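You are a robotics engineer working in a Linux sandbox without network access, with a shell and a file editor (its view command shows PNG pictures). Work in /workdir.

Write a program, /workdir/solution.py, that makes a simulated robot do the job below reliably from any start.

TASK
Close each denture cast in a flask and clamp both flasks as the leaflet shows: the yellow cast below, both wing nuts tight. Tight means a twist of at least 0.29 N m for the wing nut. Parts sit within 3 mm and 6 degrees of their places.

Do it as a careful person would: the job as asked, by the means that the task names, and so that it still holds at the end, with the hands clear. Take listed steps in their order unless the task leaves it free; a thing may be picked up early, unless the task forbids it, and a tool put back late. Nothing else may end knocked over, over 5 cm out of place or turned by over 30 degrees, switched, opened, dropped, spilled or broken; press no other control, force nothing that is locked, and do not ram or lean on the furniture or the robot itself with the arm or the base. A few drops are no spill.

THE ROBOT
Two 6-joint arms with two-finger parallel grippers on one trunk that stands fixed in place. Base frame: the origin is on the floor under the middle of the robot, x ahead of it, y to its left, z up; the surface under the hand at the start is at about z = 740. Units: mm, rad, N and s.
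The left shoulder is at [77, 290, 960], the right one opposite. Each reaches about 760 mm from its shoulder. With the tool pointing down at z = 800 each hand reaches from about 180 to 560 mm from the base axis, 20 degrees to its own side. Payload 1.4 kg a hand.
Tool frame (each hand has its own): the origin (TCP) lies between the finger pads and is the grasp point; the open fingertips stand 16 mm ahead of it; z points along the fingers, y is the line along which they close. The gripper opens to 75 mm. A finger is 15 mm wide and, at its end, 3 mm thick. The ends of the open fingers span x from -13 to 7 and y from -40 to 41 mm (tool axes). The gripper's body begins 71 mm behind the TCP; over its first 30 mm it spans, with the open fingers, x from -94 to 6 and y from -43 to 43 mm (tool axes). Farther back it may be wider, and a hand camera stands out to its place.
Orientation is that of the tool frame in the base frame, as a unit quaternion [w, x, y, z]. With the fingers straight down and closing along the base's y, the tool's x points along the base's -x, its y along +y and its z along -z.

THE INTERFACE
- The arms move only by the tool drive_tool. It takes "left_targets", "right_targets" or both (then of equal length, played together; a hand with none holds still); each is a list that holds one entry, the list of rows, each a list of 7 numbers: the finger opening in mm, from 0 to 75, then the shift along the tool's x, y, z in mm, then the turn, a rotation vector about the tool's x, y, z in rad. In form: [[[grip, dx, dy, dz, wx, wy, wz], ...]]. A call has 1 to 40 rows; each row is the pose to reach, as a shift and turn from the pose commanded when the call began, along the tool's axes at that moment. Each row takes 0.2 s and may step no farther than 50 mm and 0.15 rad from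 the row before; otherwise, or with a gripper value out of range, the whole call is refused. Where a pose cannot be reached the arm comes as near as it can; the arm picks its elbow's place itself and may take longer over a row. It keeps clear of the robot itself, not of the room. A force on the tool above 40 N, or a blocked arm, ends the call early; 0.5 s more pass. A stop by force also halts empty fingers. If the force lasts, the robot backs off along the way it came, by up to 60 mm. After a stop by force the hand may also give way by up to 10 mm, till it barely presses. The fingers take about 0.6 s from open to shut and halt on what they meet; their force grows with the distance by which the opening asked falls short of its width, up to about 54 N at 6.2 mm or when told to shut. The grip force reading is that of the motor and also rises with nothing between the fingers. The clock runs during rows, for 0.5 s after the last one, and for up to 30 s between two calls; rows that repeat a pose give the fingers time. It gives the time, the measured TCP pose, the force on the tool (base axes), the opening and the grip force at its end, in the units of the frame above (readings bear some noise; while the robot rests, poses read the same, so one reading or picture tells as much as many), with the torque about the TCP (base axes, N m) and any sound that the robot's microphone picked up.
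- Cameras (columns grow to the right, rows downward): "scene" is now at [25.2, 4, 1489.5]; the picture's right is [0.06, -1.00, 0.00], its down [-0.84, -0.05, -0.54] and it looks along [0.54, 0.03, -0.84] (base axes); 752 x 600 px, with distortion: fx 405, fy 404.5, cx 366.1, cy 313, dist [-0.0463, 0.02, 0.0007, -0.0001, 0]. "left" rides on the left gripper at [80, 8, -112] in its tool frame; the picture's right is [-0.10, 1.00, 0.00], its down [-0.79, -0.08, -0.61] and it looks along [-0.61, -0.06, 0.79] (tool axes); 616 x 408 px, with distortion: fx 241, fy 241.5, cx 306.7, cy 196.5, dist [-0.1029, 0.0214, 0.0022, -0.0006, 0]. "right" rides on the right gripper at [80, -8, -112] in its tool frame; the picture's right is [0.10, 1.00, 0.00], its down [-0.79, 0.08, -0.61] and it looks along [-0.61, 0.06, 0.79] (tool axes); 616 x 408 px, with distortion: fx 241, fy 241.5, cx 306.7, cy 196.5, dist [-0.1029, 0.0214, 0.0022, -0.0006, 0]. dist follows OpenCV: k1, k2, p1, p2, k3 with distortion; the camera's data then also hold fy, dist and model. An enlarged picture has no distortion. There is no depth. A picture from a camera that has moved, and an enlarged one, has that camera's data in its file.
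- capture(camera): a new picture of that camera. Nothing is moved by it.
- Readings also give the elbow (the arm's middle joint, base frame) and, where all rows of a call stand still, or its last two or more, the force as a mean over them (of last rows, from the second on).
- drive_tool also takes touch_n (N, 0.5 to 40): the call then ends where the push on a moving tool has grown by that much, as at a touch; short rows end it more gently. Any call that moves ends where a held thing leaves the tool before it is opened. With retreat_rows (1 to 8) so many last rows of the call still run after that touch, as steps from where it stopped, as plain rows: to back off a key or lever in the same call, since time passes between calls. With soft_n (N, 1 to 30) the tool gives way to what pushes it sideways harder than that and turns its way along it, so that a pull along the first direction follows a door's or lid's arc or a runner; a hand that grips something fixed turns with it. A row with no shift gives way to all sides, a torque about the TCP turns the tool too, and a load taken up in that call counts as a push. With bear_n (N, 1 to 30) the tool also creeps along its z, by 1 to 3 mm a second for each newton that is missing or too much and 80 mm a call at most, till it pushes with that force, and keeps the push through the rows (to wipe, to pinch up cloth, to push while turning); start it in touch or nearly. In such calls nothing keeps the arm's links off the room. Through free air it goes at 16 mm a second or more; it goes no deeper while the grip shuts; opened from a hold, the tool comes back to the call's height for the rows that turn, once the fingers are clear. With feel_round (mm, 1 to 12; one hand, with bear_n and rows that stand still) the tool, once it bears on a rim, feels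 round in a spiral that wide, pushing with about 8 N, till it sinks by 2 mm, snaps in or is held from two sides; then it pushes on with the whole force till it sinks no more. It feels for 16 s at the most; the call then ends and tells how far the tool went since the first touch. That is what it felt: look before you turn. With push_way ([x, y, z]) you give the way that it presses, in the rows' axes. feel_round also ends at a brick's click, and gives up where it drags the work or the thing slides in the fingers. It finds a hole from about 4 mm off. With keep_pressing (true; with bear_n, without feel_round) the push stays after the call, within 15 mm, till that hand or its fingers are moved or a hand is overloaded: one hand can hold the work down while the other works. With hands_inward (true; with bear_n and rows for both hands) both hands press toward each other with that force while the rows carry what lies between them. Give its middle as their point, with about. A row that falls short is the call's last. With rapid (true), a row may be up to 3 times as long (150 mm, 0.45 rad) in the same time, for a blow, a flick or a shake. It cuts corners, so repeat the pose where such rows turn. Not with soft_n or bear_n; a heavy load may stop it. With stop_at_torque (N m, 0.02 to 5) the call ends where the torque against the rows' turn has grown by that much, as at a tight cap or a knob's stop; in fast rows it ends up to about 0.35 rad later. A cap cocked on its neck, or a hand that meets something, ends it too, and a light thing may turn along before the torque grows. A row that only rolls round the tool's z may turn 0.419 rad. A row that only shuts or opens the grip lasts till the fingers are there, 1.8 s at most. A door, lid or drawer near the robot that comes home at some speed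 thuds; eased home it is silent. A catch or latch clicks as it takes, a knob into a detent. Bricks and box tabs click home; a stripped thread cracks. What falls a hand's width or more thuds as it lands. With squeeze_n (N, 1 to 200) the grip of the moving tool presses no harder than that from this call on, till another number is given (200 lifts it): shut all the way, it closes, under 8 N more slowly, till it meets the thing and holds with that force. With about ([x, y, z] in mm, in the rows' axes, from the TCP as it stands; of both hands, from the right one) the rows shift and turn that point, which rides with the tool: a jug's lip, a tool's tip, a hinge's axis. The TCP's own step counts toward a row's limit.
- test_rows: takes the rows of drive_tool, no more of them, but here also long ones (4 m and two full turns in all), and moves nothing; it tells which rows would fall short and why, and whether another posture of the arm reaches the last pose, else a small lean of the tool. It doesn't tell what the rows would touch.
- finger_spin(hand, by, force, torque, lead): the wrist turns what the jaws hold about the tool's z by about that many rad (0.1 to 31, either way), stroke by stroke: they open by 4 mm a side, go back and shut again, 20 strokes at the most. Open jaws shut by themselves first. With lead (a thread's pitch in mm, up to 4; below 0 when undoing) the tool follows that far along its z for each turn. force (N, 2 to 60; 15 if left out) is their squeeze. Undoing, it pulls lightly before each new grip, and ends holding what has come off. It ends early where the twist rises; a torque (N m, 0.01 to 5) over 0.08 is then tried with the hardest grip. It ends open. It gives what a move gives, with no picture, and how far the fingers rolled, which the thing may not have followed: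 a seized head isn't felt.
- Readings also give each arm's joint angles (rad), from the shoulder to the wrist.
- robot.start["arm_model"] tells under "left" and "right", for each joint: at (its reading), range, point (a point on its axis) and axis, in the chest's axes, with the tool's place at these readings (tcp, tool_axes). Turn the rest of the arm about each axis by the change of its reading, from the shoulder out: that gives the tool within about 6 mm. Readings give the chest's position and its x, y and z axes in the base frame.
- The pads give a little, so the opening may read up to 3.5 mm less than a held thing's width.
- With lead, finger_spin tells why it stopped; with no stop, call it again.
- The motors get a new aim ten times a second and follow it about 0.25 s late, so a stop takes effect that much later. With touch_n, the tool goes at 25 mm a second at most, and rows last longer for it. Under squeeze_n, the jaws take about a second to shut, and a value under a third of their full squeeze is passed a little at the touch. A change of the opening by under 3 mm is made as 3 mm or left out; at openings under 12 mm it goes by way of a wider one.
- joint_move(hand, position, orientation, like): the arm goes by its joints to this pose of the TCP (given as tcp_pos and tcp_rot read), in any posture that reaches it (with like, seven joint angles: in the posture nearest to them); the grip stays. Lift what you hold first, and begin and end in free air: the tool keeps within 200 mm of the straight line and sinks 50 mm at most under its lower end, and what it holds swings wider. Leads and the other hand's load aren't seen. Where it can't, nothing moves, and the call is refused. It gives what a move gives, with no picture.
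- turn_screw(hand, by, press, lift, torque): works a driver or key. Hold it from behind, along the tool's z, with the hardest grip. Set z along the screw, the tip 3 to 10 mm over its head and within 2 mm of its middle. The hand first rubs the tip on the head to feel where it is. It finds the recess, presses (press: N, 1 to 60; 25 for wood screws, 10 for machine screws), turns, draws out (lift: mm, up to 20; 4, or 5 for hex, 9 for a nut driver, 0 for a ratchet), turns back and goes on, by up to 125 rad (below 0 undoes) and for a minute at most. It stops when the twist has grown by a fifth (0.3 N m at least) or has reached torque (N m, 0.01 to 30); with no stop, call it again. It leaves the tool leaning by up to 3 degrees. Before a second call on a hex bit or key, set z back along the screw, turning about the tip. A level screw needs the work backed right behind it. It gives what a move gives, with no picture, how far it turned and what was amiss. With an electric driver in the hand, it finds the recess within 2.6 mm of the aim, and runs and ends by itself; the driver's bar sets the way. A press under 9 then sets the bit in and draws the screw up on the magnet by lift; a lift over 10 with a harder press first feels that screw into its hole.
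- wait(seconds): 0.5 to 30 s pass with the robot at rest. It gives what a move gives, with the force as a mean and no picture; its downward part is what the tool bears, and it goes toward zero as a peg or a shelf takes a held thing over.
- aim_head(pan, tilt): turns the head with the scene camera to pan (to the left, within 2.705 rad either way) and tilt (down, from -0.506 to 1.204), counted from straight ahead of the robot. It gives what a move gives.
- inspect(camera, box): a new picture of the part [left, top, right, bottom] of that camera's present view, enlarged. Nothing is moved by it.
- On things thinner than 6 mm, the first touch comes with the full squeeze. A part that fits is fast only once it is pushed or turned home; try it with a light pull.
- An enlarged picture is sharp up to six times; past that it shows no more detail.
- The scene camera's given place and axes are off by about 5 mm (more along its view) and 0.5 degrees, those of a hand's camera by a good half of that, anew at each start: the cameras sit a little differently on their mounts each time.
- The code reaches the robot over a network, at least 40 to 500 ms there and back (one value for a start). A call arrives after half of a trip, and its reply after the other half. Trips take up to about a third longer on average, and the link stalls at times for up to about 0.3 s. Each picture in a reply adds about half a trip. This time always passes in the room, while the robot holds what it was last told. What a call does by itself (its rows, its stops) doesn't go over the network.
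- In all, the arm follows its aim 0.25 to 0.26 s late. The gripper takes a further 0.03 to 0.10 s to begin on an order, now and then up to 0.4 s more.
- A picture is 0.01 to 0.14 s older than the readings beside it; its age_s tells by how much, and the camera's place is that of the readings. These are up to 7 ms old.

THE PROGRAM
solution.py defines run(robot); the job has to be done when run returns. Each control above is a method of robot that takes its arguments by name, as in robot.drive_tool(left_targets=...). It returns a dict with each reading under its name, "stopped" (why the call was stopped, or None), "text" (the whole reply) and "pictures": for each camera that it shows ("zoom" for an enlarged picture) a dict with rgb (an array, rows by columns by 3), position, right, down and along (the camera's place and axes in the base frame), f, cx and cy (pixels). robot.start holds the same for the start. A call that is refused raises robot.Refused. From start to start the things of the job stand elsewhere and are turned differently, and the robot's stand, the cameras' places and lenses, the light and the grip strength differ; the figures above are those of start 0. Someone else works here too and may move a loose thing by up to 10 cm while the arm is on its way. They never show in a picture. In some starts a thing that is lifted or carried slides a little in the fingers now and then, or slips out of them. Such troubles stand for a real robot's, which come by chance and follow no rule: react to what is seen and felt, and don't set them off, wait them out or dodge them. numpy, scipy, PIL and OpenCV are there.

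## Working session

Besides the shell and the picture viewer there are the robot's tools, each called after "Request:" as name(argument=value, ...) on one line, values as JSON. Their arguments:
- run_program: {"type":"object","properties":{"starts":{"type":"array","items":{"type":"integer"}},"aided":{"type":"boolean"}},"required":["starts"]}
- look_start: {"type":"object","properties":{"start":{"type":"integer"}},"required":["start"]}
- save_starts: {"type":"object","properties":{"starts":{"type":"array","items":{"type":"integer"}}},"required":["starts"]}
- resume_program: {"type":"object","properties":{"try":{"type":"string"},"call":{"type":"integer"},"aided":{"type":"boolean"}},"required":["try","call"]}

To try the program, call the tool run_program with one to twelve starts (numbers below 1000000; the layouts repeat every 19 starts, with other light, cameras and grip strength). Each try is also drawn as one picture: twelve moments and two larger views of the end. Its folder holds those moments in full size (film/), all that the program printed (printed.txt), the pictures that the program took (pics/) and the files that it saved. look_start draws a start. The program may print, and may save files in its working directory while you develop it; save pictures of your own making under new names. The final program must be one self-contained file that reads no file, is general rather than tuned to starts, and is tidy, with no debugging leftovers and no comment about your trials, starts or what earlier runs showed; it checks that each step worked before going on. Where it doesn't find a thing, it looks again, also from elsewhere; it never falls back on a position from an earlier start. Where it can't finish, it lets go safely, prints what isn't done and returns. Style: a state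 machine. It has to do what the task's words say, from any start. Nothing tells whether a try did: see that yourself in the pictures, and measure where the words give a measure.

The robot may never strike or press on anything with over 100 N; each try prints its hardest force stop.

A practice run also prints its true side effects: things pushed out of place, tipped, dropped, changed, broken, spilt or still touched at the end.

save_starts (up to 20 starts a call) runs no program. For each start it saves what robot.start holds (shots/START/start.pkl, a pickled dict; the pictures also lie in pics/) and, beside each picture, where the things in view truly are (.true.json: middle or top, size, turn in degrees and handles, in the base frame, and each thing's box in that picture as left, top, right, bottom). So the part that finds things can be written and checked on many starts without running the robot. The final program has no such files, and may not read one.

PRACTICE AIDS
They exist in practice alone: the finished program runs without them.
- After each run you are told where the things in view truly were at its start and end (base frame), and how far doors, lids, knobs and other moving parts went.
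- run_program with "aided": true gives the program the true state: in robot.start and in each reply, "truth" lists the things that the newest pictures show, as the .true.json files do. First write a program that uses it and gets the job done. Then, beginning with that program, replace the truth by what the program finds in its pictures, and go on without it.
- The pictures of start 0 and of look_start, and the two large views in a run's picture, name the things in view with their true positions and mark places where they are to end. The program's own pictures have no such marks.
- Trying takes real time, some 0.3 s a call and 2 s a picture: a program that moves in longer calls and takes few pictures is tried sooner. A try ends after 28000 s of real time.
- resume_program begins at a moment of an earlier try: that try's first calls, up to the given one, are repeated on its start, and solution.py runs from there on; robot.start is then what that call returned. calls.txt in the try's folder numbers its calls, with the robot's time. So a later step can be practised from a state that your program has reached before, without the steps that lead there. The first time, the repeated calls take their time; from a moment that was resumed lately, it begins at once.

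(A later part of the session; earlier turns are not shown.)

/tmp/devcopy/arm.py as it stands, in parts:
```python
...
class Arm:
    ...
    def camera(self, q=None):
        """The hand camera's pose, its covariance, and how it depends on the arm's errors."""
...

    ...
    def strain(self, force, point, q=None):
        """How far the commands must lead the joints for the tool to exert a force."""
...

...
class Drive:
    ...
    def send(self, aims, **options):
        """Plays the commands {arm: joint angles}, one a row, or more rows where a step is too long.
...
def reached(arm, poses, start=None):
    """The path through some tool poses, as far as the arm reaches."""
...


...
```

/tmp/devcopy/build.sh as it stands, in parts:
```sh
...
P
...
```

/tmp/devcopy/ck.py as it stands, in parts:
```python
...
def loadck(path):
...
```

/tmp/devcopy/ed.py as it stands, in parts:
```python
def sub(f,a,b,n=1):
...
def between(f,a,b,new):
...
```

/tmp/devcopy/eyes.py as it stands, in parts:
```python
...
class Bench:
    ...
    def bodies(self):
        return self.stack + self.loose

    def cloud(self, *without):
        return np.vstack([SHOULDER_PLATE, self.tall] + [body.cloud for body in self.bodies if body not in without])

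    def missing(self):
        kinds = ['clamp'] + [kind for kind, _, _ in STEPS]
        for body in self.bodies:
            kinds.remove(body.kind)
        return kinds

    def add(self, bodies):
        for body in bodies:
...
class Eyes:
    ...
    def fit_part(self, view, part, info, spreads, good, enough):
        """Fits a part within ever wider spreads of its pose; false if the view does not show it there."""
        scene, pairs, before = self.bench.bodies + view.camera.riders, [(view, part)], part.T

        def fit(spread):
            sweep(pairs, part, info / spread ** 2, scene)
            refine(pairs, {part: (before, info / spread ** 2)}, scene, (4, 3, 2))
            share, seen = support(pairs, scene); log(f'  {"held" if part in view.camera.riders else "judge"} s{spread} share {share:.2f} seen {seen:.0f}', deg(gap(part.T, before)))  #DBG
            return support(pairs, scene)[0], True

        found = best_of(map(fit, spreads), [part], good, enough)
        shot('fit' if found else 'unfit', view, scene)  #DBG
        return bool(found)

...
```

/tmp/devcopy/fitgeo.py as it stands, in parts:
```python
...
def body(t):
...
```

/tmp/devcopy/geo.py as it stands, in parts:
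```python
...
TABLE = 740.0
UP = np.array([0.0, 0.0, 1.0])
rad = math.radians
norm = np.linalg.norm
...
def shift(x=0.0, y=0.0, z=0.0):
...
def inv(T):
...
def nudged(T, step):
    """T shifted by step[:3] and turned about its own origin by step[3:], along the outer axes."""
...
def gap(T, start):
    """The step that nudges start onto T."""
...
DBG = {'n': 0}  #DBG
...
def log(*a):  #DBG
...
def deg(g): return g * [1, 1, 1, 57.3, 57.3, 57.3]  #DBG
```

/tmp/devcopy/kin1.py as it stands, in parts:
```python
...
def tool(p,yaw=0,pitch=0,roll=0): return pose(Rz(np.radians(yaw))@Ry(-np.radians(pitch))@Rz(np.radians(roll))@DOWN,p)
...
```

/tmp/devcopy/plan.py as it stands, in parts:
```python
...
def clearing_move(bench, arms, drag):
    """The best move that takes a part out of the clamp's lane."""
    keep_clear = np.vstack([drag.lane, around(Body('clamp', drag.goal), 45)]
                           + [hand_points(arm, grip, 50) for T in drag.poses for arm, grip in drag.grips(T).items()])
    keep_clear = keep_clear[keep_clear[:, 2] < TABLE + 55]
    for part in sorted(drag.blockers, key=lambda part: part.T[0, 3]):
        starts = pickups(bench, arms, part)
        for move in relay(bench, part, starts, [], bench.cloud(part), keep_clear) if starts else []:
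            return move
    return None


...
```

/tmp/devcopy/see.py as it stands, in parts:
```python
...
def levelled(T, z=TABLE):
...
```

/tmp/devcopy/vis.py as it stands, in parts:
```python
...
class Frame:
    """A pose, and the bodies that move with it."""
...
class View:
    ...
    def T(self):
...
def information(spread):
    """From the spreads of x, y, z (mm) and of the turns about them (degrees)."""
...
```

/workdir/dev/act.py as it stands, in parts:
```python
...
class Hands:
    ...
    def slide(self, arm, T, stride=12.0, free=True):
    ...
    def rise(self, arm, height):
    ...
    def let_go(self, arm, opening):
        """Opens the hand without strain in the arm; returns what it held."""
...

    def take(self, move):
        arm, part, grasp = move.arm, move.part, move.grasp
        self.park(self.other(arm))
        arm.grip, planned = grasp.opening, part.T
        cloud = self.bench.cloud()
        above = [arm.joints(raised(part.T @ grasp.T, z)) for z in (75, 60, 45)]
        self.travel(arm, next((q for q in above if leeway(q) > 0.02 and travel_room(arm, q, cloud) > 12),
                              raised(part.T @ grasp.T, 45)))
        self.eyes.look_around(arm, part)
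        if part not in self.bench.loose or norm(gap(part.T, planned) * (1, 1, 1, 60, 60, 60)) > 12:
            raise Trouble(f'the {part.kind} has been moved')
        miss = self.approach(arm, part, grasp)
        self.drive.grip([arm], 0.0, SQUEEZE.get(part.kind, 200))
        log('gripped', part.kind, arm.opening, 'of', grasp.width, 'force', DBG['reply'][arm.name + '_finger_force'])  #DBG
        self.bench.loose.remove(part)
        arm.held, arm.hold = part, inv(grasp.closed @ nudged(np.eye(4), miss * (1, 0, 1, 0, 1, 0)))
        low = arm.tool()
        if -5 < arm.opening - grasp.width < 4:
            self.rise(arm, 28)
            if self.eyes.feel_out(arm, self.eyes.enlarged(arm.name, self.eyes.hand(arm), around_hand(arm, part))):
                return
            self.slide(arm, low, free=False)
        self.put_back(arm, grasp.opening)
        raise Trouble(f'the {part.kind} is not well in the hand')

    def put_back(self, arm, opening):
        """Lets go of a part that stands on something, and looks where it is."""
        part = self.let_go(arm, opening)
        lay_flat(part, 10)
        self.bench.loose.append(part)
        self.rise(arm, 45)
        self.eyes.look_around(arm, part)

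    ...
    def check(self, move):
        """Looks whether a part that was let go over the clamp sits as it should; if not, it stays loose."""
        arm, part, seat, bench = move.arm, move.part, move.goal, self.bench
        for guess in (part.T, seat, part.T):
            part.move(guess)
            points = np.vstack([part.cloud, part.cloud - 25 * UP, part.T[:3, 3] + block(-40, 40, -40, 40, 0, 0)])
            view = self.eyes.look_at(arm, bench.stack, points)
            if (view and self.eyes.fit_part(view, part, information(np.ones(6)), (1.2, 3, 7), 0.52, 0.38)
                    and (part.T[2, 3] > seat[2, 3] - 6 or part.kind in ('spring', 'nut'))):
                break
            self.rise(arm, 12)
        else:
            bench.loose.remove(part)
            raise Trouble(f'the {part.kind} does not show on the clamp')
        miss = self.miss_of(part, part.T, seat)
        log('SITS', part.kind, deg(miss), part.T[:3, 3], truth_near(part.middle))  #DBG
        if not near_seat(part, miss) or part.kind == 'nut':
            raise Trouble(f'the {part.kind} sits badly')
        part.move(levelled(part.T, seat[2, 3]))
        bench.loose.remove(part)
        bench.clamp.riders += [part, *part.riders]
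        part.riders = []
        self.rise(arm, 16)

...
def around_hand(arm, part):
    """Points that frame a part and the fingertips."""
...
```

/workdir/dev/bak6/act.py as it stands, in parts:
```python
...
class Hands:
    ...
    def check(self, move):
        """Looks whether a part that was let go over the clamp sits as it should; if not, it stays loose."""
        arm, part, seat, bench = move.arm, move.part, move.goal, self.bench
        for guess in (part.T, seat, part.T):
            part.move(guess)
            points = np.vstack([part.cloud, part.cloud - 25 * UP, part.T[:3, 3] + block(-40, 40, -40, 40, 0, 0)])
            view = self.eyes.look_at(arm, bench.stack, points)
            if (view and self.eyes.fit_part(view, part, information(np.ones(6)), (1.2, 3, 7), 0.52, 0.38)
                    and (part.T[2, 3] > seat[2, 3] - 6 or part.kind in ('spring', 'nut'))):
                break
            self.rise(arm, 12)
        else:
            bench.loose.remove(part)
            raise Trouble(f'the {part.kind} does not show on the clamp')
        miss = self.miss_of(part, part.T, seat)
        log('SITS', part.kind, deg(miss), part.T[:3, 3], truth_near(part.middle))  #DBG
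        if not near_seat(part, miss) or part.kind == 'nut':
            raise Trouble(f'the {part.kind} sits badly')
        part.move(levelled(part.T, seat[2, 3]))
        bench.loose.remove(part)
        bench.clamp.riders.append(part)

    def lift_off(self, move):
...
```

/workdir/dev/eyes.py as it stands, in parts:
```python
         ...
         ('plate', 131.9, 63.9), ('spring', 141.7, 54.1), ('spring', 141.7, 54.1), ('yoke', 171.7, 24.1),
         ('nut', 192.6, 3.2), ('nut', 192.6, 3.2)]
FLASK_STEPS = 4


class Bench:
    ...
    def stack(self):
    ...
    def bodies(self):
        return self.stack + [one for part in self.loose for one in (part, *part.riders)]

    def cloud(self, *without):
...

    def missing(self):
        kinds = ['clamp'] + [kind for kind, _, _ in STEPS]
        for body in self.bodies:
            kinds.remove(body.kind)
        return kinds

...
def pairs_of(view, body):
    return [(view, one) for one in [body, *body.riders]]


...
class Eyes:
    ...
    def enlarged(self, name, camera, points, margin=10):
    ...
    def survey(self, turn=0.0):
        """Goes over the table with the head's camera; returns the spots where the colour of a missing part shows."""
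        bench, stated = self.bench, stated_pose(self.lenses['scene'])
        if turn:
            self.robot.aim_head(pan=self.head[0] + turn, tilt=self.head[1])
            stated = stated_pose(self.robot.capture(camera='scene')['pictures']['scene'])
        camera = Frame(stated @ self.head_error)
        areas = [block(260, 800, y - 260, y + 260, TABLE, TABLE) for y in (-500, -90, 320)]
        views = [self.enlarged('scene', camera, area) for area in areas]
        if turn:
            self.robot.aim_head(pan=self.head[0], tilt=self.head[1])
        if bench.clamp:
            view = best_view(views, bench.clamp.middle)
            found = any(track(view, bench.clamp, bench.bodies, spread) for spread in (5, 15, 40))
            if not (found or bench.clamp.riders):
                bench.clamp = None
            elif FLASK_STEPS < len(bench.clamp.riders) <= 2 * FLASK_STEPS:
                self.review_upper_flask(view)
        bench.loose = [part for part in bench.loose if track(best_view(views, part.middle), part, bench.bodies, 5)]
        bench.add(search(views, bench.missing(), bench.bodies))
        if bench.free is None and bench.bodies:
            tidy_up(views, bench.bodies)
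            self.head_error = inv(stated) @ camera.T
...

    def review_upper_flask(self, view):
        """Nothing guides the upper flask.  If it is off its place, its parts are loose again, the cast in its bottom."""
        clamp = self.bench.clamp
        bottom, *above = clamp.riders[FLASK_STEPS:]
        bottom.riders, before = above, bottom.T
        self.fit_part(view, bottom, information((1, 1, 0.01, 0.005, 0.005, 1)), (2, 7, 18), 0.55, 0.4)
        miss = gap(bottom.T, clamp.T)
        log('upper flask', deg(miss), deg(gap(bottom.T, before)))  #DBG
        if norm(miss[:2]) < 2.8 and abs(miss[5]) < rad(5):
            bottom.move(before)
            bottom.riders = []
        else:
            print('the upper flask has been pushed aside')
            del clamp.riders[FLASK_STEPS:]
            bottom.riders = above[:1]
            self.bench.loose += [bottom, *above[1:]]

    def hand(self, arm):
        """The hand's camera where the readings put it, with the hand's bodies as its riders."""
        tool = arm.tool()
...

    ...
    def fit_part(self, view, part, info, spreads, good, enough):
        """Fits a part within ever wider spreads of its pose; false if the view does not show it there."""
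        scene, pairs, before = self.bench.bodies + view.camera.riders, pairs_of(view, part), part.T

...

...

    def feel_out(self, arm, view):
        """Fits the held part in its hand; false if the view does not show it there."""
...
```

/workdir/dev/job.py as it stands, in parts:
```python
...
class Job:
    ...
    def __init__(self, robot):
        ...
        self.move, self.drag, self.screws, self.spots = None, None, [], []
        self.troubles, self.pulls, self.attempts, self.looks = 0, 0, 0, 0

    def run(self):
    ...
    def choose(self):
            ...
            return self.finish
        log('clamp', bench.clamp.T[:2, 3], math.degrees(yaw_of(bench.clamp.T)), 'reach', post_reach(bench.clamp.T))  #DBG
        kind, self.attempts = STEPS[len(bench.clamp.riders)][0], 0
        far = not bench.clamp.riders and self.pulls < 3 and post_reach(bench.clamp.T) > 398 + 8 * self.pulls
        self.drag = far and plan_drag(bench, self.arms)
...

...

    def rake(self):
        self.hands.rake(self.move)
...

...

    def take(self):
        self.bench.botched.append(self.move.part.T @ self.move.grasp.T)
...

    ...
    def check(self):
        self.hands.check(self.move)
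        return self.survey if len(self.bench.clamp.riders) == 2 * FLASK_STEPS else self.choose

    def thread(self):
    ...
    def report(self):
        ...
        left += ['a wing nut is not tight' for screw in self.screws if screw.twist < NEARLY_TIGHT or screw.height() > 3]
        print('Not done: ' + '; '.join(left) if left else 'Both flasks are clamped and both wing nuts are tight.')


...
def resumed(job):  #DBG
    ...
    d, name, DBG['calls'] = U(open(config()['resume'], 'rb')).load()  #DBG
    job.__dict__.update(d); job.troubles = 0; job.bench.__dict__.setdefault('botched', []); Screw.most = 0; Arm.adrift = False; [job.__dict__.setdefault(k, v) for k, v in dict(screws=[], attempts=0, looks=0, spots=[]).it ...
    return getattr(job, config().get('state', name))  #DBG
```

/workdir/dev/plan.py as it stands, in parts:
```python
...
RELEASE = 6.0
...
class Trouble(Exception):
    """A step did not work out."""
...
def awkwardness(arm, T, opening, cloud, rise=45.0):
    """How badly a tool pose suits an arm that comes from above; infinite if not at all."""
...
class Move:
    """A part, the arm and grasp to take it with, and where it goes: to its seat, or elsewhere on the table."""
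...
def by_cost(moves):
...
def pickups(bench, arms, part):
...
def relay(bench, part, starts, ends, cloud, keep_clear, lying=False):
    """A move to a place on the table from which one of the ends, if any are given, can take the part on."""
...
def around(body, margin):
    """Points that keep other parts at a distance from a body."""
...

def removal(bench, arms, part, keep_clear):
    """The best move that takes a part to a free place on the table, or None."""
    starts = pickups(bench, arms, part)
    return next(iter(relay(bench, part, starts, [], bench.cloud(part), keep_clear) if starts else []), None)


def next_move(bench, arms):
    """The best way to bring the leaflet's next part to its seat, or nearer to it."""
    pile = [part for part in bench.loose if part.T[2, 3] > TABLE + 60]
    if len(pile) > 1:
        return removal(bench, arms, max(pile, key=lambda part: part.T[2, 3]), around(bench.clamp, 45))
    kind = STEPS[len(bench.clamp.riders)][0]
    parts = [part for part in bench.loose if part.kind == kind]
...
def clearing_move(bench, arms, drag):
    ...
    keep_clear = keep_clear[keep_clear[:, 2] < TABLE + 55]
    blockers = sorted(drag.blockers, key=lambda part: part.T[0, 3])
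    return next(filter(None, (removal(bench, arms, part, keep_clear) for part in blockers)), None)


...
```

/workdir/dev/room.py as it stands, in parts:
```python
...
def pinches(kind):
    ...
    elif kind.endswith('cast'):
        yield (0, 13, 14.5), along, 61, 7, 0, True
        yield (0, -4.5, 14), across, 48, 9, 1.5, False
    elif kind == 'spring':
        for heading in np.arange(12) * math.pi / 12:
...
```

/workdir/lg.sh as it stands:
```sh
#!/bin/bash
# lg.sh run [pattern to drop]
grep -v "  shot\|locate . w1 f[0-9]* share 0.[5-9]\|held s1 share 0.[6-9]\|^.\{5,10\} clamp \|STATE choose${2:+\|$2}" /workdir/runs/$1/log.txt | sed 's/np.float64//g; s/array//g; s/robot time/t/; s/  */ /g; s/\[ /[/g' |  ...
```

```bash
cd /workdir/dev; python - <<'E'
from ed import *
sub('eyes.py','''        return self.stack + [one for part in self.loose for one in (part, *part.riders)]
''','''        return self.stack + self.loose

    @property
    def upper_flask(self):
        """The parts of the upper flask, till the plate holds them."""
        return self.stack[1 + FLASK_STEPS:] if len(self.stack) <= 1 + 2 * FLASK_STEPS else []

    def askew(self):
        """Whether the upper flask, which nothing guides, is off its place."""
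        misses = [gap(bottom.T, self.clamp.T) for bottom in self.upper_flask[:1]]
        return any(norm(miss[:2]) > 2.7 or abs(miss[5]) > rad(5) for miss in misses)
''')
sub('eyes.py','''            elif FLASK_STEPS < len(bench.clamp.riders) <= 2 * FLASK_STEPS:
                self.review_upper_flask(view)
''','''            if bench.upper_flask:
                flask = Frame(bench.upper_flask[0].T, bench.upper_flask)
                self.fit_part(view, flask, information((1, 1, 0.01, 0.005, 0.005, 1)), (2, 7, 18), 0.55, 0.4)
                log('upper flask', deg(gap(flask.T, bench.clamp.T)))  #DBG
''')
between('eyes.py','    def review_upper_flask','    def hand(self','')
sub('eyes.py','''    return [(view, one) for one in [body, *body.riders]]''','''    return [(view, one) for one in [body, *body.riders] if isinstance(one, Body)]''')
sub('act.py','''        bench.clamp.riders += [part, *part.riders]
        part.riders = []
''','''        bench.clamp.riders.append(part)
''')
sub('plan.py','''    pile = [part for part in bench.loose if part.T[2, 3] > TABLE + 60]
    if len(pile) > 1:
        return removal(bench, arms, max(pile, key=lambda part: part.T[2, 3]), around(bench.clamp, 45))
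''','')
between('plan.py','def removal(','def next_move(','''def aligning_move(bench, arms):
    """The best move that slides the upper flask to its place by its top part, or None."""
    bottom, top = bench.upper_flask[0], bench.upper_flask[-1]
    goal, cloud = levelled(bench.clamp.T, bottom.T[2, 3]) @ inv(bottom.T) @ top.T, bench.clamp.cloud
    moves = [Move(move.cost + awkwardness(move.arm, goal @ move.grasp.T, move.grasp.opening, cloud),
                  top, move.arm, move.grasp, goal, True) for move in pickups(bench, arms, top)]
    return next(iter(by_cost(moves)), None)


''')
sub('plan.py','''    blockers = sorted(drag.blockers, key=lambda part: part.T[0, 3])
    return next(filter(None, (removal(bench, arms, part, keep_clear) for part in blockers)), None)
''','''    for part in sorted(drag.blockers, key=lambda part: part.T[0, 3]):
        starts = pickups(bench, arms, part)
        for move in relay(bench, part, starts, [], bench.cloud(part), keep_clear) if starts else []:
            return move
    return None
''')
sub('act.py','''    def take(self, move):
        arm, part, grasp''','''    def seize(self, move):
        """Closes a hand on a loose part where it lies."""
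        arm, part, grasp''')
sub('act.py','''        low = arm.tool()
        if -5 < arm.opening - grasp.width < 4:
            self.rise(arm, 28)
            if self.eyes.feel_out(arm, self.eyes.enlarged(arm.name, self.eyes.hand(arm), around_hand(arm, part))):
                return
            self.slide(arm, low, free=False)
        self.put_back(arm, grasp.opening)
        raise Trouble(f'the {part.kind} is not well in the hand')
''','''        if not -5 < arm.opening - grasp.width < 4:
            self.put_back(arm, grasp.opening)
            raise Trouble(f'the fingers did not close on the {part.kind}')

    def verify_hold(self, move, low):
        """Looks how the part lies in the hand; if that does not show, lets go of it at the tool pose low."""
        arm, part = move.arm, move.part
        if not self.eyes.feel_out(arm, self.eyes.enlarged(arm.name, self.eyes.hand(arm), around_hand(arm, part))):
            self.slide(arm, low, free=False)
            self.put_back(arm, move.grasp.opening)
            raise Trouble(f'the {part.kind} is not well in the hand')

    def take(self, move):
        self.seize(move)
        low = move.arm.tool()
        self.rise(move.arm, 28)
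        self.verify_hold(move, low)

    def align(self, move):
        """Slides the upper flask by its top part, aiming farther and farther beyond by what the arm falls short."""
        arm, part, bench = move.arm, move.part, self.bench
        bench.loose.append(bench.clamp.riders.pop())
        below, start = Frame(part.T, bench.upper_flask), part.T
        self.seize(move)
        self.verify_hold(move, arm.tool())
        goal = reached(arm, [levelled(move.goal, part.T[2, 3]) @ inv(arm.hold)])[0]
        aim = arm.q + arm.sag + arm.strain(-2 * UP, part.T[:3, 3])
        for _ in range(12):
            miss = gap(move.goal, arm.tool() @ arm.hold)
            log('align', deg(miss), (goal - arm.q) * 1000, arm.force)  #DBG
            if norm(miss[:2]) < 1 and abs(miss[5]) < rad(1.5):
                break
            aims = aim + np.outer((0.3, 0.6, 0.8, 0.8, 0.8), goal - arm.q)
            self.drive.send({arm: aims})
            aim = aims[-1]
        below.move(levelled(arm.tool() @ arm.hold, start[2, 3]))
''')
sub('job.py','''        self.troubles, self.pulls, self.attempts, self.looks = 0, 0, 0, 0
''','''        self.troubles, self.pulls, self.attempts, self.looks, self.alignings = 0, 0, 0, 0, 0
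''')
sub('job.py','''        far = not bench.clamp.riders''','''        self.move = bench.askew() and self.alignings < 6 and aligning_move(bench, self.arms)
        if self.move:
            return self.align
        if bench.askew() and kind == 'plate':
            return self.give_up
        far = not bench.clamp.riders''')
sub('job.py','''    def take(self):''','''    def align(self):
        self.alignings += 1
        self.hands.align(self.move)
        return self.leave

    def take(self):''')
sub('job.py','''return self.survey if len(self.bench.clamp.riders) == 2 * FLASK_STEPS else self.choose''','''return self.survey if len(self.bench.upper_flask) > 2 else self.choose''')
sub('job.py','''        print('Not done: ''','''        left += ['the upper flask is off its place'] * self.bench.askew()
        print('Not done: ''')
sub('job.py','looks=0, spots=[])','looks=0, spots=[], alignings=0)')
E
./build.sh "cap=900, resume='/workdir/runs/041_start94/ck435_survey.pkl', until=lambda j,s: len(j.bench.clamp.riders)==8 and s=='choose' or j.troubles>3"
```

```text
(no output)
```

Request:
resume_program(try="041_start94", call=435)

```text
start 94: the program ran to its end; ended at 1254 s after 165 calls; force stops 0; side effects: fl ring0 is still touched; picture: runs/044_start94/film.png
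truly, at the start (base frame, mm): flask clamp middle [486.0, -213.0, 838.0], turned 6.0 degrees; flask bottom middle [280.0, -4.0, 753.0], turned -90.0 degrees; yellow denture cast middle [283.0, -646.0, 753.0], turned 76.0 degrees; flask ring middle [278.0, 147.0, 756.0], turned -130.0 degrees; flask lid middle [263.0, -488.0, 745.0], turned -70.0 degrees; flask bottom middle [461.0, -20.0, 753.0], turned -56.0 degrees; blue denture cast middle [278.0, -355.0, 753.0], turned 5.0 degrees; flask ring middle [430.0, 156.0, 756.0], turned -88.0 degrees; flask lid middle [444.0, -442.0, 745.0], turned 115.0 degrees; pressure plate middle [327.0, -205.0, 745.0], turned -90.0 degrees; red yoke middle [568.0, -431.0, 746.0], turned 76.0 degrees; green spring middle [479.0, -315.0, 755.0], turned 0.0 degrees; green spring middle [435.0, -351.0, 755.0], turned 80.0 degrees; wing nut middle [561.0, 214.0, 751.0], turned 61.0 degrees; wing nut middle [580.0, 83.0, 751.0], turned -118.0 degrees
truly, at the end (base frame, mm): flask clamp middle [347.0, -19.0, 838.0], turned 89.0 degrees; flask bottom middle [349.0, -19.0, 767.0], turned 89.0 degrees; yellow denture cast middle [348.0, -19.0, 773.0], turned 90.0 degrees; flask ring middle [354.0, -16.0, 862.0], turned 89.0 degrees; flask lid middle [453.0, -196.0, 745.0], turned 119.0 degrees; flask bottom middle [355.0, -14.0, 826.0], turned 83.0 degrees; blue denture cast middle [355.0, -13.0, 832.0], turned 83.0 degrees; flask ring middle [349.0, -19.0, 792.0], turned 90.0 degrees; flask lid middle [348.0, -19.0, 807.0], turned 90.0 degrees; pressure plate middle [423.0, -558.0, 745.0], turned 151.0 degrees; red yoke middle [568.0, -431.0, 746.0], turned 76.0 degrees; green spring middle [479.0, -315.0, 755.0], turned 0.0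 degrees; green spring middle [435.0, -349.0, 755.0], turned 81.0 degrees; wing nut middle [561.0, 214.0, 751.0], turned 61.0 degrees; wing nut middle [580.0, 83.0, 751.0], turned -118.0 degrees; leaflet middle [734.0, -174.0, 873.0], turned -87.0 degrees
check: the ring sits badly
check: the ring sits badly
check: the ring sits badly
put_on: the ring does not go on
```

```bash
cd /workdir; ./lg.sh 044_start94 '  f [lr]' | cut -c1-200 | head -70
```

```text
 0 c435 STATE survey t None
 8 c439 judge s2 share 0.15 seen 505 [-0.4 1.7 -0.0 -0.0 0.0 -0.5]
 9 c439 judge s7 share 0.25 seen 511 [10.2 10.4 0.0 -0.0 -0.0 -4.3]
 9 c439 judge s18 share 0.75 seen 496 [24.7 17.8 -0.0 -0.0 0.0 14.8]
 9 c439 upper flask [23.2 18.9 72.8 -0.0 0.0 14.9]
 9 c439 survey missing []
 10 c439 STATE align t 981.0
 17 c441 judge s2 share 0.86 seen 170 [0.1 -0.2 -0.5 -0.2 0.2 -0.0]
 27 c449 at grasp [-0.7 -0.2 -0.0 0.0 -0.3 -0.1]
 29 c450 gripped ring 4.8 of 3.9 force 56.9
 31 c451 align [-26.1 -16.4 -0.1 0.5 -1.1 -18.5] [-88.0 21.4 -44.2 11.6 15.6 -234.0] [-1.3 -1.1 0.6]
 37 c452 align [-7.6 -6.4 0.7 -0.1 0.4 -5.8] [-24.4 19.9 -36.9 19.6 -7.2 -76.1] [-0.3 1.6 0.0]
 43 c453 align [-6.2 -3.5 0.1 -0.2 0.8 -1.4] [-10.9 4.3 -5.6 8.3 -12.4 -13.0] [-3.1 5.2 0.4]
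 49 c454 align [-5.2 -2.4 -0.2 -0.3 1.0 -0.3] [-5.0 4.1 -3.1 8.9 -16.0 -1.1] [-1.3 4.5 -0.6]
 54 c455 align [-4.3 -1.5 -0.3 -0.3 0.9 0.3] [-2.0 -0.1 4.2 4.4 -14.5 8.0] [-1.6 6.8 -1.2]
 59 c456 align [-4.1 -1.3 -0.3 -0.3 0.9 0.4] [-1.5 -0.1 4.2 4.3 -14.3 8.0] [-2.7 5.7 -2.4]
 64 c457 align [-4.0 -1.1 -0.3 -0.3 0.9 0.4] [-1.0 -0.1 4.4 4.6 -14.1 7.9] [0.8 3.9 0.2]
 69 c458 align [-3.7 -1.3 -0.4 -0.3 0.8 0.2] [-1.8 -0.7 5.2 2.1 -12.4 6.0] [-1.4 5.0 -0.5]
 74 c459 align [-1.4 0.4 0.4 0.0 0.2 0.3] [0.0 -4.4 6.2 0.9 -2.0 5.9] [0.1 5.5 0.1]
 79 c460 align [-1.3 0.5 0.3 0.0 0.2 0.4] [0.3 -4.2 6.2 0.8 -1.9 5.9] [3.5 2.9 2.8]
 83 c461 align [-1.3 0.6 0.2 0.0 0.2 0.4] [0.4 -4.1 6.3 0.8 -1.9 5.8] [5.0 1.1 2.0]
 89 c462 align [-1.2 0.4 0.3 0.0 0.2 0.3] [0.3 -4.1 5.9 0.4 -1.9 4.9] [3.7 1.9 2.5]
 94 c463 STATE leave t 1025.5
 101 c466 STATE check t 1030.0
 102 c467 locate l w1 f546 share 0.34 seen 482 [1.2 1.3 -0.1 -0.1 -0.0 0.1]
 102 c467 locate l w3 f546 share 0.34 seen 487 [0.4 1.5 -0.5 -0.2 -0.2 0.3]
 102 c467 locate l w9 f546 share 0.30 seen 514 [-0.5 -3.5 0.8 0.9 -0.3 0.5]
 102 c467 judge s1.2 share 0.68 seen 176 [3.5 2.6 0.0 -0.1 0.4 0.2]
 102 c467 SITS ring [-4.5 -2.1 0.1 0.2 -0.3 0.1] [349.6 -20.4 834.6] None
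 102 c467 TROUBLE Trouble('the ring sits badly')
 102 c467 STATE recover t 1030.0
 105 c468 STATE survey t 1033.5
 111 c472 judge s2 share 0.70 seen 324 [3.8 2.8 0.0 -0.0 0.0 0.5]
 111 c472 upper flask [4.9 2.3 72.8 -0.0 0.0 0.3]
 112 c472 survey missing []
 113 c472 MOVE ('ring', 'right', (0.1), 'p', 0, ([349.0, -20.0]), True)
 113 c472 STATE take t 1039.1
 119 c474 judge s2 share 0.82 seen 184 [0.0 0.2 -0.4 0.2 0.2 -0.1]
 126 c479 at grasp [-1.0 0.7 -0.8 0.0 -0.3 -0.1]
 128 c480 gripped ring 4.4 of 3.9 force 57.0
 134 c482 STATE put_on t 1060.8
 143 c485 locate r w1 f490 share 0.49 seen 492 [-0.6 -0.6 -0.8 -0.1 -0.0 -0.1]
 143 c485 line up [3.3 2.6 -4.9 1.5 -1.6 0.1] step [0.0 11.4 0.0 -14.8 0.0 0.0]
 146 c487 locate r w1 f490 share 0.49 seen 481 [0.2 0.1 -0.3 -0.0 -0.0 -0.0]
 146 c487 line up [0.0 0.1 1.9 1.0 -1.1 0.0] step [0.0 0.0 0.0 0.0 0.0 0.0]
 151 c488 lowered [-1.0 -0.5 -2.3 1.0 -1.1 -0.1] [-1.7 -2.8 1.6]
 152 c489 locate r w1 f492 share 0.47 seen 470 [0.4 0.3 -0.3 0.0 -0.0 -0.0]
 152 c489 seen [-0.7 -1.0 -2.4 0.1 -1.9 -1.6] None
 152 c489 STATE leave t 1070.5
 160 c492 STATE check t 1075.7
 160 c493 locate r w1 f557 share 0.45 seen 480 [-0.9 -0.2 -0.1 0.0 0.1 -0.0]
 161 c493 judge s1.2 share 0.78 seen 218 [1.0 0.0 -1.0 0.5 2.1 -0.5]
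 161 c493 SITS ring [-1.7 -1.0 -1.4 -0.4 -4.0 -1.1] [351.4 -19.1 836.1] None
 161 c493 TROUBLE Trouble('the ring sits badly')
 161 c493 STATE recover t 1075.7
 161 c493 STATE survey t 1075.7
 168 c497 judge s2 share 0.71 seen 326 [0.8 1.2 0.0 0.0 0.0 -2.3]
 168 c497 upper flask [5.7 3.5 72.8 -0.0 0.0 -2.0]
 169 c497 survey missing []
 170 c497 MOVE ('ring', 'right', (0.1), 'p', 0, ([352.0, -19.0]), True)
 170 c497 STATE take t 1082.0
 176 c499 judge s2 share 0.81 seen 203 [-0.1 -0.1 0.3 0.0 0.2 0.1]
 182 c503 at grasp [-0.4 -0.6 -1.3 -0.1 0.2 0.2]
 184 c504 gripped ring 4.4 of 3.9 force 56.8
 188 c506 STATE put_on t 1101.8
 199 c509 line up [4.0 4.9 -0.6 1.1 -1.2 0.1] step [0.0 0.0 0.0 -22.1 7.9 0.0]
 202 c511 line up [0.5 0.6 -0.6 0.2 -0.9 -0.0] step [0.0 0.0 0.0 0.0 0.0 0.0]
 206 c512 lowered [0.6 0.2 -2.0 0.3 -1.0 -0.1] [-1.4 -0.4 -1.5]
 208 c513 seen [0.2 0.1 -2.2 0.2 -1.0 -0.1] None
 208 c513 STATE leave t 1112.2
```

```bash
cd /workdir/dev; python - <<'E'
from ed import *
between('act.py','    def align(self, move):','    def put_back(','''    def align(self, move):
        """Slides the upper flask by its top part, aiming farther and farther beyond by what the arm falls short."""
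        arm, part, bench = move.arm, move.part, self.bench
        bench.loose.append(bench.clamp.riders.pop())
        below = Frame(part.T, bench.upper_flask)
        self.seize(move)
        aim = arm.q + arm.sag + arm.strain(-2 * UP, part.T[:3, 3])
        for _ in range(12):
            self.verify_hold(move, arm.tool())
            below.move(levelled(part.T, below.T[2, 3]))
            miss = gap(move.goal, part.T) * (1, 1, 0, 0, 0, 1)
            log('align', deg(miss), arm.force)  #DBG
            if norm(miss[:2]) < 1.2 and abs(miss[5]) < rad(2):
                break
            step = reached(arm, [nudged(part.T, miss) @ inv(arm.hold)])[0] - arm.q
            aims = aim + np.outer((0.3, 0.6, 0.8, 0.8, 0.8), step)
            self.drive.send({arm: aims})
            aim = aims[-1]
        self.let_go(arm, move.grasp.width + RELEASE + 2).move(below.T)
        bench.clamp.riders.append(part)
        self.rise(arm, 42)

''')
sub('job.py','''        self.hands.align(self.move)
        return self.leave
''','''        self.hands.align(self.move)
        return self.survey
''')
sub('eyes.py','''                flask = Frame(bench.upper_flask[0].T, bench.upper_flask)
                self.fit_part(view, flask, information((1, 1, 0.01, 0.005, 0.005, 1)), (2, 7, 18), 0.55, 0.4)
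                log('upper flask', deg(gap(flask.T, bench.clamp.T)))  #DBG
''','''                self.follow_flask(view, Frame(bench.upper_flask[0].T, bench.upper_flask))
''')
sub('eyes.py','''    def hand(self, arm):
''','''    def follow_flask(self, view, flask):
        """Moves the upper flask to where the head's camera shows it, unless that is where it was thought to be."""
        before = flask.T
        self.fit_part(view, flask, information((1, 1, 0.01, 0.005, 0.005, 1)), (2, 7, 18), 0.55, 0.4)
        log('upper flask', deg(gap(flask.T, self.bench.clamp.T)), deg(gap(flask.T, before)))  #DBG
        if norm(gap(flask.T, before) * (1, 1, 0, 0, 0, 40)) < 1.2:
            flask.move(before)

    def hand(self, arm):
''')
E
./build.sh "cap=700, resume='/workdir/runs/041_start94/ck435_survey.pkl', until=lambda j,s: len(j.bench.clamp.riders)==8 and s=='choose' or j.troubles>2"
```

```text
(no output)
```

Request:
resume_program(try="041_start94", call=435)

```text
start 94: the program ran to its end; ended at 1208 s after 151 calls; force stops 0; side effects: fl lid0 is still touched; picture: runs/045_start94/film.png
truly, at the start (base frame, mm): flask clamp middle [486.0, -213.0, 838.0], turned 6.0 degrees; flask bottom middle [280.0, -4.0, 753.0], turned -90.0 degrees; yellow denture cast middle [283.0, -646.0, 753.0], turned 76.0 degrees; flask ring middle [278.0, 147.0, 756.0], turned -130.0 degrees; flask lid middle [263.0, -488.0, 745.0], turned -70.0 degrees; flask bottom middle [461.0, -20.0, 753.0], turned -56.0 degrees; blue denture cast middle [278.0, -355.0, 753.0], turned 5.0 degrees; flask ring middle [430.0, 156.0, 756.0], turned -88.0 degrees; flask lid middle [444.0, -442.0, 745.0], turned 115.0 degrees; pressure plate middle [327.0,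 -205.0, 745.0], turned -90.0 degrees; red yoke middle [568.0, -431.0, 746.0], turned 76.0 degrees; green spring middle [479.0, -315.0, 755.0], turned 0.0 degrees; green spring middle [435.0, -351.0, 755.0], turned 80.0 degrees; wing nut middle [561.0, 214.0, 751.0], turned 61.0 degrees; wing nut middle [580.0, 83.0, 751.0], turned -118.0 degrees
truly, at the end (base frame, mm): flask clamp middle [347.0, -19.0, 838.0], turned 89.0 degrees; flask bottom middle [349.0, -19.0, 767.0], turned 89.0 degrees; yellow denture cast middle [348.0, -19.0, 773.0], turned 90.0 degrees; flask ring middle [347.0, -17.0, 854.0], turned 89.0 degrees; flask lid middle [350.0, -18.0, 875.0], turned 89.0 degrees; flask bottom middle [341.0, -18.0, 826.0], turned 84.0 degrees; blue denture cast middle [340.0, -19.0, 832.0], turned 83.0 degrees; flask ring middle [349.0, -19.0, 792.0], turned 90.0 degrees; flask lid middle [348.0, -19.0, 807.0], turned 90.0 degrees; pressure plate middle [423.0, -558.0, 745.0], turned 151.0 degrees; red yoke middle [568.0, -431.0, 746.0], turned 76.0 degrees; green spring middle [479.0, -315.0, 755.0], turned 0.0 degrees; green spring middle [435.0, -349.0, 755.0], turned 81.0 degrees; wing nut middle [561.0, 214.0, 751.0], turned 61.0 degrees; wing nut middle [580.0, 83.0, 751.0], turned -118.0 degrees; leaflet middle [734.0, -174.0, 873.0], turned -87.0 degrees
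put_on: the lid or its seat does not show
put_on: the lid does not go on
put_on: the lid or its seat does not show
```

```bash
cd /workdir; ./lg.sh 045_start94 '  f [lr]' | cut -c1-200 | head -70
```

```text
 0 c435 STATE survey t None
 8 c439 judge s2 share 0.15 seen 505 [-0.2 1.3 -0.0 -0.0 0.0 -0.5]
 9 c439 judge s7 share 0.23 seen 519 [5.3 9.6 0.0 -0.0 0.0 -0.5]
 9 c439 judge s18 share 0.75 seen 496 [24.7 17.8 -0.0 -0.0 0.0 14.8]
 9 c439 upper flask [23.3 18.9 72.8 -0.0 0.0 14.9] [24.7 17.8 -0.0 -0.0 0.0 14.8]
 9 c439 survey missing []
 10 c439 STATE align t 981.0
 18 c441 judge s2 share 0.86 seen 172 [0.1 -0.2 -0.5 -0.1 0.2 0.0]
 27 c448 at grasp [0.8 0.4 1.4 -0.1 0.1 0.0]
 29 c449 gripped ring 5.7 of 3.9 force 56.8
 31 c450 align [-25.7 -17.3 -0.0 -0.0 -0.0 -20.1] [-1.4 0.5 -0.6]
 39 c452 align [-11.4 -3.9 0.0 0.0 0.0 -6.1] [-3.9 5.4 0.0]
 45 c454 align [-7.6 -1.8 -0.0 0.0 0.0 -1.6] [-0.7 1.7 -1.1]
 51 c456 align [-6.3 -0.7 -0.0 0.0 0.0 -0.5] [2.7 2.6 1.8]
 60 c458 align [-5.5 0.4 -0.0 0.0 -0.0 0.3] [7.7 -1.4 4.8]
 68 c460 align [-3.6 0.7 0.0 0.0 -0.0 1.0] [8.1 -1.2 3.8]
 78 c462 align [-2.3 1.0 -0.0 0.0 -0.0 1.0] [8.0 -1.5 4.8]
 91 c464 align [-0.4 1.2 -0.0 -0.0 -0.0 0.8] [8.4 -2.0 5.2]
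 101 c466 align [9.2 4.5 -0.0 -0.0 -0.0 1.0] [5.6 -2.7 2.6]
 110 c468 align [7.5 3.0 -0.0 -0.0 -0.0 0.7] [2.6 -2.1 3.0]
 119 c470 align [7.2 1.9 -0.0 -0.0 -0.0 0.5] [0.5 -2.1 0.1]
 127 c472 align [6.4 0.7 -0.0 -0.0 -0.0 0.1] [-5.1 2.0 -0.5]
 140 c476 STATE survey t 1034.8
 149 c480 judge s2 share 0.55 seen 501 [0.1 -1.0 0.0 -0.0 0.0 -2.2]
 150 c480 judge s7 share 0.45 seen 498 [6.3 0.0 -0.0 0.0 0.0 0.8]
 150 c480 judge s18 share 0.55 seen 500 [0.1 -1.1 0.0 -0.0 0.0 -3.3]
 150 c480 upper flask [-6.4 -1.7 72.8 -0.0 0.0 -2.4] [0.1 -1.0 0.0 -0.0 0.0 -2.2]
 150 c480 survey missing []
 151 c480 STATE align t 1040.6
 160 c483 judge s2 share 0.81 seen 219 [0.3 -0.7 1.3 -0.6 3.1 2.7]
 166 c486 at grasp [-0.0 1.0 0.5 -0.3 0.0 -0.3]
 169 c487 gripped ring 6.4 of 3.9 force 57.9
 171 c488 held s1 share 0.37 seen 166 [2.7 4.3 2.2 0.6 -0.2 -2.8]
 171 c488 held s2.5 share 0.70 seen 160 [4.5 4.7 1.7 -1.7 0.9 -7.4]
 171 c488 align [0.6 -2.6 -0.0 0.0 -0.0 7.5] [2.4 0.8 -0.6]
 180 c490 align [0.9 -1.4 -0.0 0.0 -0.0 3.3] [-2.7 -1.0 0.5]
 188 c492 align [-0.5 -1.6 -0.0 0.0 -0.0 0.8] [-4.5 -1.8 0.2]
 196 c494 align [-0.9 -1.5 -0.0 0.0 -0.0 0.1] [-1.5 -0.2 -0.2]
 203 c496 align [-1.3 -1.7 -0.0 0.0 -0.0 -0.2] [-0.2 0.2 -0.5]
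 211 c498 align [-1.9 -1.4 -0.0 0.0 -0.0 -0.2] [1.0 2.1 2.3]
 218 c500 align [-2.1 -1.2 -0.0 0.0 -0.0 -0.3] [4.7 4.3 2.7]
 226 c502 align [-0.6 -2.0 -0.0 0.0 -0.0 -0.7] [5.6 4.8 4.0]
 233 c504 align [-0.4 -1.5 -0.0 0.0 -0.0 -0.4] [5.4 4.8 3.8]
 242 c506 align [-0.4 -1.3 -0.0 0.0 -0.0 -0.3] [5.5 4.3 3.4]
 250 c508 align [-0.1 -1.2 -0.0 -0.0 -0.0 -0.3] [5.3 4.0 3.7]
 260 c510 align [-0.3 -1.1 -0.0 -0.0 -0.0 -0.2] [5.2 5.2 3.5]
 269 c513 STATE survey t 1089.5
 280 c518 judge s2 share 0.42 seen 528 [1.0 0.5 0.0 0.0 0.0 0.4]
 280 c518 judge s7 share 0.41 seen 529 [1.0 0.5 0.0 0.0 0.0 0.5]
 280 c518 judge s18 share 0.41 seen 530 [1.0 0.5 0.0 0.0 0.0 0.6]
 280 c518 upper flask [1.2 1.6 72.8 0.0 0.0 0.6] [1.0 0.5 0.0 0.0 0.0 0.4]
 281 c518 survey missing []
 281 c518 MOVE ('lid', 'right', (1.2), 'p', 0, ([448.0, -201.0]), True)
 281 c518 STATE take t 1096.7
 298 c527 at grasp [0.3 0.6 -0.9 0.3 -0.4 0.0]
 300 c528 gripped lid 13.6 of 14 force 56.9
 304 c530 STATE put_on t 1120.0
 327 c534 locate r w1 f576 share 0.31 seen 289 [-0.3 -0.5 -0.2 0.1 0.1 -0.1]
 327 c534 locate r w3 f576 share 0.24 seen 295 [-2.7 -2.4 -0.1 -0.1 0.0 -0.0]
 328 c534 locate r w9 f576 share 0.35 seen 292 [-1.3 -1.6 0.4 0.4 0.0 -0.3]
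 328 c534 line up [2.2 1.6 -8.5 1.1 -2.0 0.2] step [0.0 20.8 0.0 -10.9 0.0 5.1]
 333 c536 locate r w1 f587 share 0.26 seen 264 [0.3 0.0 -0.0 0.0 0.0 -0.0]
 333 c536 locate r w3 f587 share 0.30 seen 264 [0.3 -0.2 0.0 0.2 0.0 -0.1]
 334 c536 locate r w9 f587 share 0.33 seen 265 [0.2 0.0 0.5 0.3 0.1 -0.4]
 334 c536 TROUBLE Trouble('the lid or its seat does not show')
 334 c536 STATE recover t 1134.9
 338 c537 STATE put_on t 1137.7
 343 c538 locate r w1 f241 share 0.40 seen 396 [0.7 0.7 0.1 0.0 0.0 0.0]
 343 c538 locate r w3 f241 share 0.42 seen 399 [1.5 1.1 0.5 -0.0 0.2 0.0]
 351 c540 locate r w1 f580 share 0.34 seen 279 [1.0 0.4 0.1 0.0 0.0 -0.0]
```

```bash
cd /workdir/dev; mkdir -p bak7; cp eyes.py plan.py act.py job.py bak7/; cp bak6/eyes.py bak6/act.py bak6/job.py .; python - <<'E'
from ed import *
between('plan.py','def aligning_move(','def next_move(','''def removal(bench, arms, part, keep_clear):
    """The best move that takes a part to a free place on the table, or None."""
    starts = pickups(bench, arms, part)
    return next(iter(relay(bench, part, starts, [], bench.cloud(part), keep_clear) if starts else []), None)


''')
sub('plan.py','''    for part in sorted(drag.blockers, key=lambda part: part.T[0, 3]):
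        starts = pickups(bench, arms, part)
        for move in relay(bench, part, starts, [], bench.cloud(part), keep_clear) if starts else []:
            return move
    return None
''','''    blockers = sorted(drag.blockers, key=lambda part: part.T[0, 3])
    return next(filter(None, (removal(bench, arms, part, keep_clear) for part in blockers)), None)
''')
sub('act.py','''        bench.clamp.riders.append(part)

    def lift_off''','''        bench.clamp.riders.append(part)
        self.rise(arm, 16)

    def lift_off''')
sub('eyes.py','''         ('nut', 192.6, 3.2), ('nut', 192.6, 3.2)]
''','''         ('nut', 192.6, 3.2), ('nut', 192.6, 3.2)]
FLASK_STEPS = 4
''')
sub('eyes.py','''                bench.clamp = None
''','''                bench.clamp = None
            elif FLASK_STEPS < len(bench.clamp.riders) <= 2 * FLASK_STEPS:
                self.review_upper_flask(view)
''')
sub('eyes.py','''    def hand(self, arm):
''','''    def review_upper_flask(self, view):
        """Nothing guides the upper flask: if it is off its place, its parts count as loose again."""
        clamp = self.bench.clamp
        flask = Frame(clamp.riders[FLASK_STEPS].T, clamp.riders[FLASK_STEPS:])
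        before = flask.T
        self.fit_part(view, flask, information((1, 1, 0.01, 0.005, 0.005, 1)), (2, 7, 18), 0.55, 0.4)
        miss = gap(flask.T, clamp.T)
        log('upper flask', deg(miss), deg(gap(flask.T, before)))  #DBG
        if norm(miss[:2]) < 3 and abs(miss[5]) < rad(5.5):
            flask.move(before)
        else:
            print('the upper flask has been pushed aside')
            del clamp.riders[FLASK_STEPS:]
            self.bench.loose += flask.riders

    def hand(self, arm):
''')
sub('eyes.py','''self.bench.bodies + view.camera.riders, [(view, part)], part.T
''','''self.bench.bodies + view.camera.riders, [(view, one) for one in part.riders or [part]], part.T
''')
sub('eyes.py','''        scene, pairs, before = self.bench.bodies + view.camera.riders, [(view, one) for one in part.riders or [part]], part.T
''','''        scene, before = self.bench.bodies + view.camera.riders, part.T
        pairs = [(view, body) for body in part.riders or [part]]
''')
sub('eyes.py','''"""Fits a part within ever wider spreads of its pose; false if the view does not show it there."""''','''"""Fits a part, or a frame of parts, within ever wider spreads; false if the view does not show it there."""''')
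sub('eyes.py','''    def missing(self):''','''    def pile(self):
        """The loose parts that lie high on the clamp, from the lowest up."""
        return sorted((part for part in self.loose if part.T[2, 3] > TABLE + 65), key=lambda part: part.T[2, 3])

    def missing(self):''')
sub('job.py','''        log('clamp', bench''','''        if len(bench.pile()) > 1:
            return self.unpile
        log('clamp', bench''')
sub('job.py','''    def rake(self):''','''    def unpile(self):
        self.move = removal(self.bench, self.arms, self.bench.pile()[-1], around(self.bench.clamp, 45))
        return self.take if self.move else self.give_up

    def rake(self):''')
sub('job.py','''        self.hands.check(self.move)
        return self.choose
''','''        self.hands.check(self.move)
        return self.survey if len(self.bench.clamp.riders) == 2 * FLASK_STEPS else self.choose
''')
sub('room.py','''        yield (0, 13, 14.5), along, 61, 7, 0, True
''','''        yield (0, 13, 14.5), along, 61, 7, 0, True
        yield (0, 13, 15.5), along, 61, 3.5, 1.5, False
''')
E
cat > t44.py <<'E'
from ck import *
j=loadck('044_start94/ck472_choose.pkl');b=j.bench
fl=b.clamp.riders[4:]; del b.clamp.riders[4:]
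b.loose=[p for p in b.loose if not (p.kind=='ring')]+fl
for off in ((0,0),(-4.9,-2.3),(-4.9,2),(-4.9,5),(-4.9,-9),(5,-2.3),(-15,-2.3)):
    for p in fl: p.move(shift(*off)@p.T)
    st=pickups(b,j.arms,fl[1]); print(gap(fl[0].T,b.clamp.T)[:2],len(st),[(m.arm.name,round(m.cost,1),round(math.degrees(m.grasp.pitch)),m.grasp.opening) for m in st[:4]])
    for p in fl: p.move(inv(shift(*off))@p.T)
E
python t44.py
```

```text
[4.9 2.3] 26 [('right', np.float64(3.5), 0, 68.0), ('left', np.float64(3.5), 0, 68.0), ('left', np.float64(4.0), 10, 68.0), ('right', np.float64(4.0), 10, 68.0)]
[-0.0  0.0] 26 [('right', np.float64(3.3), 0, 68.0), ('left', np.float64(3.3), 0, 68.0), ('left', np.float64(3.8), 10, 68.0), ('right', np.float64(3.8), 10, 68.0)]
[-0.0  4.3] 16 [('left', np.float64(4.4), 44, 75), ('right', np.float64(4.4), 44, 75), ('left', np.float64(4.7), 50, 75), ('right', np.float64(4.7), 50, 75)]
[-0.0  7.3] 12 [('left', np.float64(4.7), 50, 75), ('right', np.float64(4.7), 50, 75), ('left', np.float64(4.9), 55, 75), ('right', np.float64(4.9), 55, 75)]
[-0.0 -6.7] 12 [('right', np.float64(4.7), 50, 75), ('left', np.float64(4.7), 50, 75), ('right', np.float64(4.9), 55, 75), ('left', np.float64(4.9), 55, 75)]
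[9.9 0.0] 25 [('right', np.float64(3.3), 0, 68.0), ('left', np.float64(3.3), 0, 68.0), ('left', np.float64(3.8), 10, 68.0), ('right', np.float64(3.8), 10, 68.0)]
[-10.1   0.0] 12 [('right', np.float64(3.3), 0, 68.0), ('left', np.float64(3.4), 0, 68.0), ('right', np.float64(3.8), -10, 68.0), ('left', np.float64(3.8), 10, 68.0)]
```

```bash
cd /workdir/dev; ./build.sh "cap=1000, resume='/workdir/runs/044_start94/ck468_survey.pkl', until=lambda j,s: len(j.bench.clamp.riders)==8 and s=='choose' or j.troubles>2"
```

```text
(no output)
```

Request:
resume_program(try="044_start94", call=468)

```text
start 94: the program ran to its end; ended at 1333 s after 160 calls; force stops 0; side effects: none; picture: runs/046_start94/film.png
truly, at the start (base frame, mm): flask clamp middle [486.0, -213.0, 838.0], turned 6.0 degrees; flask bottom middle [280.0, -4.0, 753.0], turned -90.0 degrees; yellow denture cast middle [283.0, -646.0, 753.0], turned 76.0 degrees; flask ring middle [278.0, 147.0, 756.0], turned -130.0 degrees; flask lid middle [263.0, -488.0, 745.0], turned -70.0 degrees; flask bottom middle [461.0, -20.0, 753.0], turned -56.0 degrees; blue denture cast middle [278.0, -355.0, 753.0], turned 5.0 degrees; flask ring middle [430.0, 156.0, 756.0], turned -88.0 degrees; flask lid middle [444.0, -442.0, 745.0], turned 115.0 degrees; pressure plate middle [327.0, -205.0, 745.0], turned -90.0 degrees; red yoke middle [568.0, -431.0, 746.0], turned 76.0 degrees; green spring middle [479.0, -315.0, 755.0], turned 0.0 degrees; green spring middle [435.0, -351.0, 755.0], turned 80.0 degrees; wing nut middle [561.0, 214.0, 751.0], turned 61.0 degrees; wing nut middle [580.0, 83.0, 751.0], turned -118.0 degrees
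truly, at the end (base frame, mm): flask clamp middle [347.0, -19.0, 838.0], turned 89.0 degrees; flask bottom middle [349.0, -19.0, 767.0], turned 89.0 degrees; flask ring middle [348.0, -19.0, 851.0], turned 89.0 degrees; flask lid middle [348.0, -20.0, 866.0], turned 89.0 degrees; flask bottom middle [348.0, -19.0, 826.0], turned 90.0 degrees; blue denture cast middle [348.0, -19.0, 832.0], turned 89.0 degrees; flask ring middle [349.0, -19.0, 792.0], turned 90.0 degrees; flask lid middle [348.0, -19.0, 807.0], turned 90.0 degrees; pressure plate middle [423.0, -558.0, 745.0], turned 151.0 degrees; red yoke middle [568.0, -431.0, 746.0], turned 76.0 degrees; green spring middle [479.0, -315.0, 755.0], turned 0.0 degrees; green spring middle [435.0, -349.0, 755.0], turned 81.0 degrees; wing nut middle [561.0, 214.0, 751.0], turned 61.0 degrees; wing nut middle [580.0, 83.0, 751.0], turned -118.0 degrees
the upper flask has been pushed aside
```

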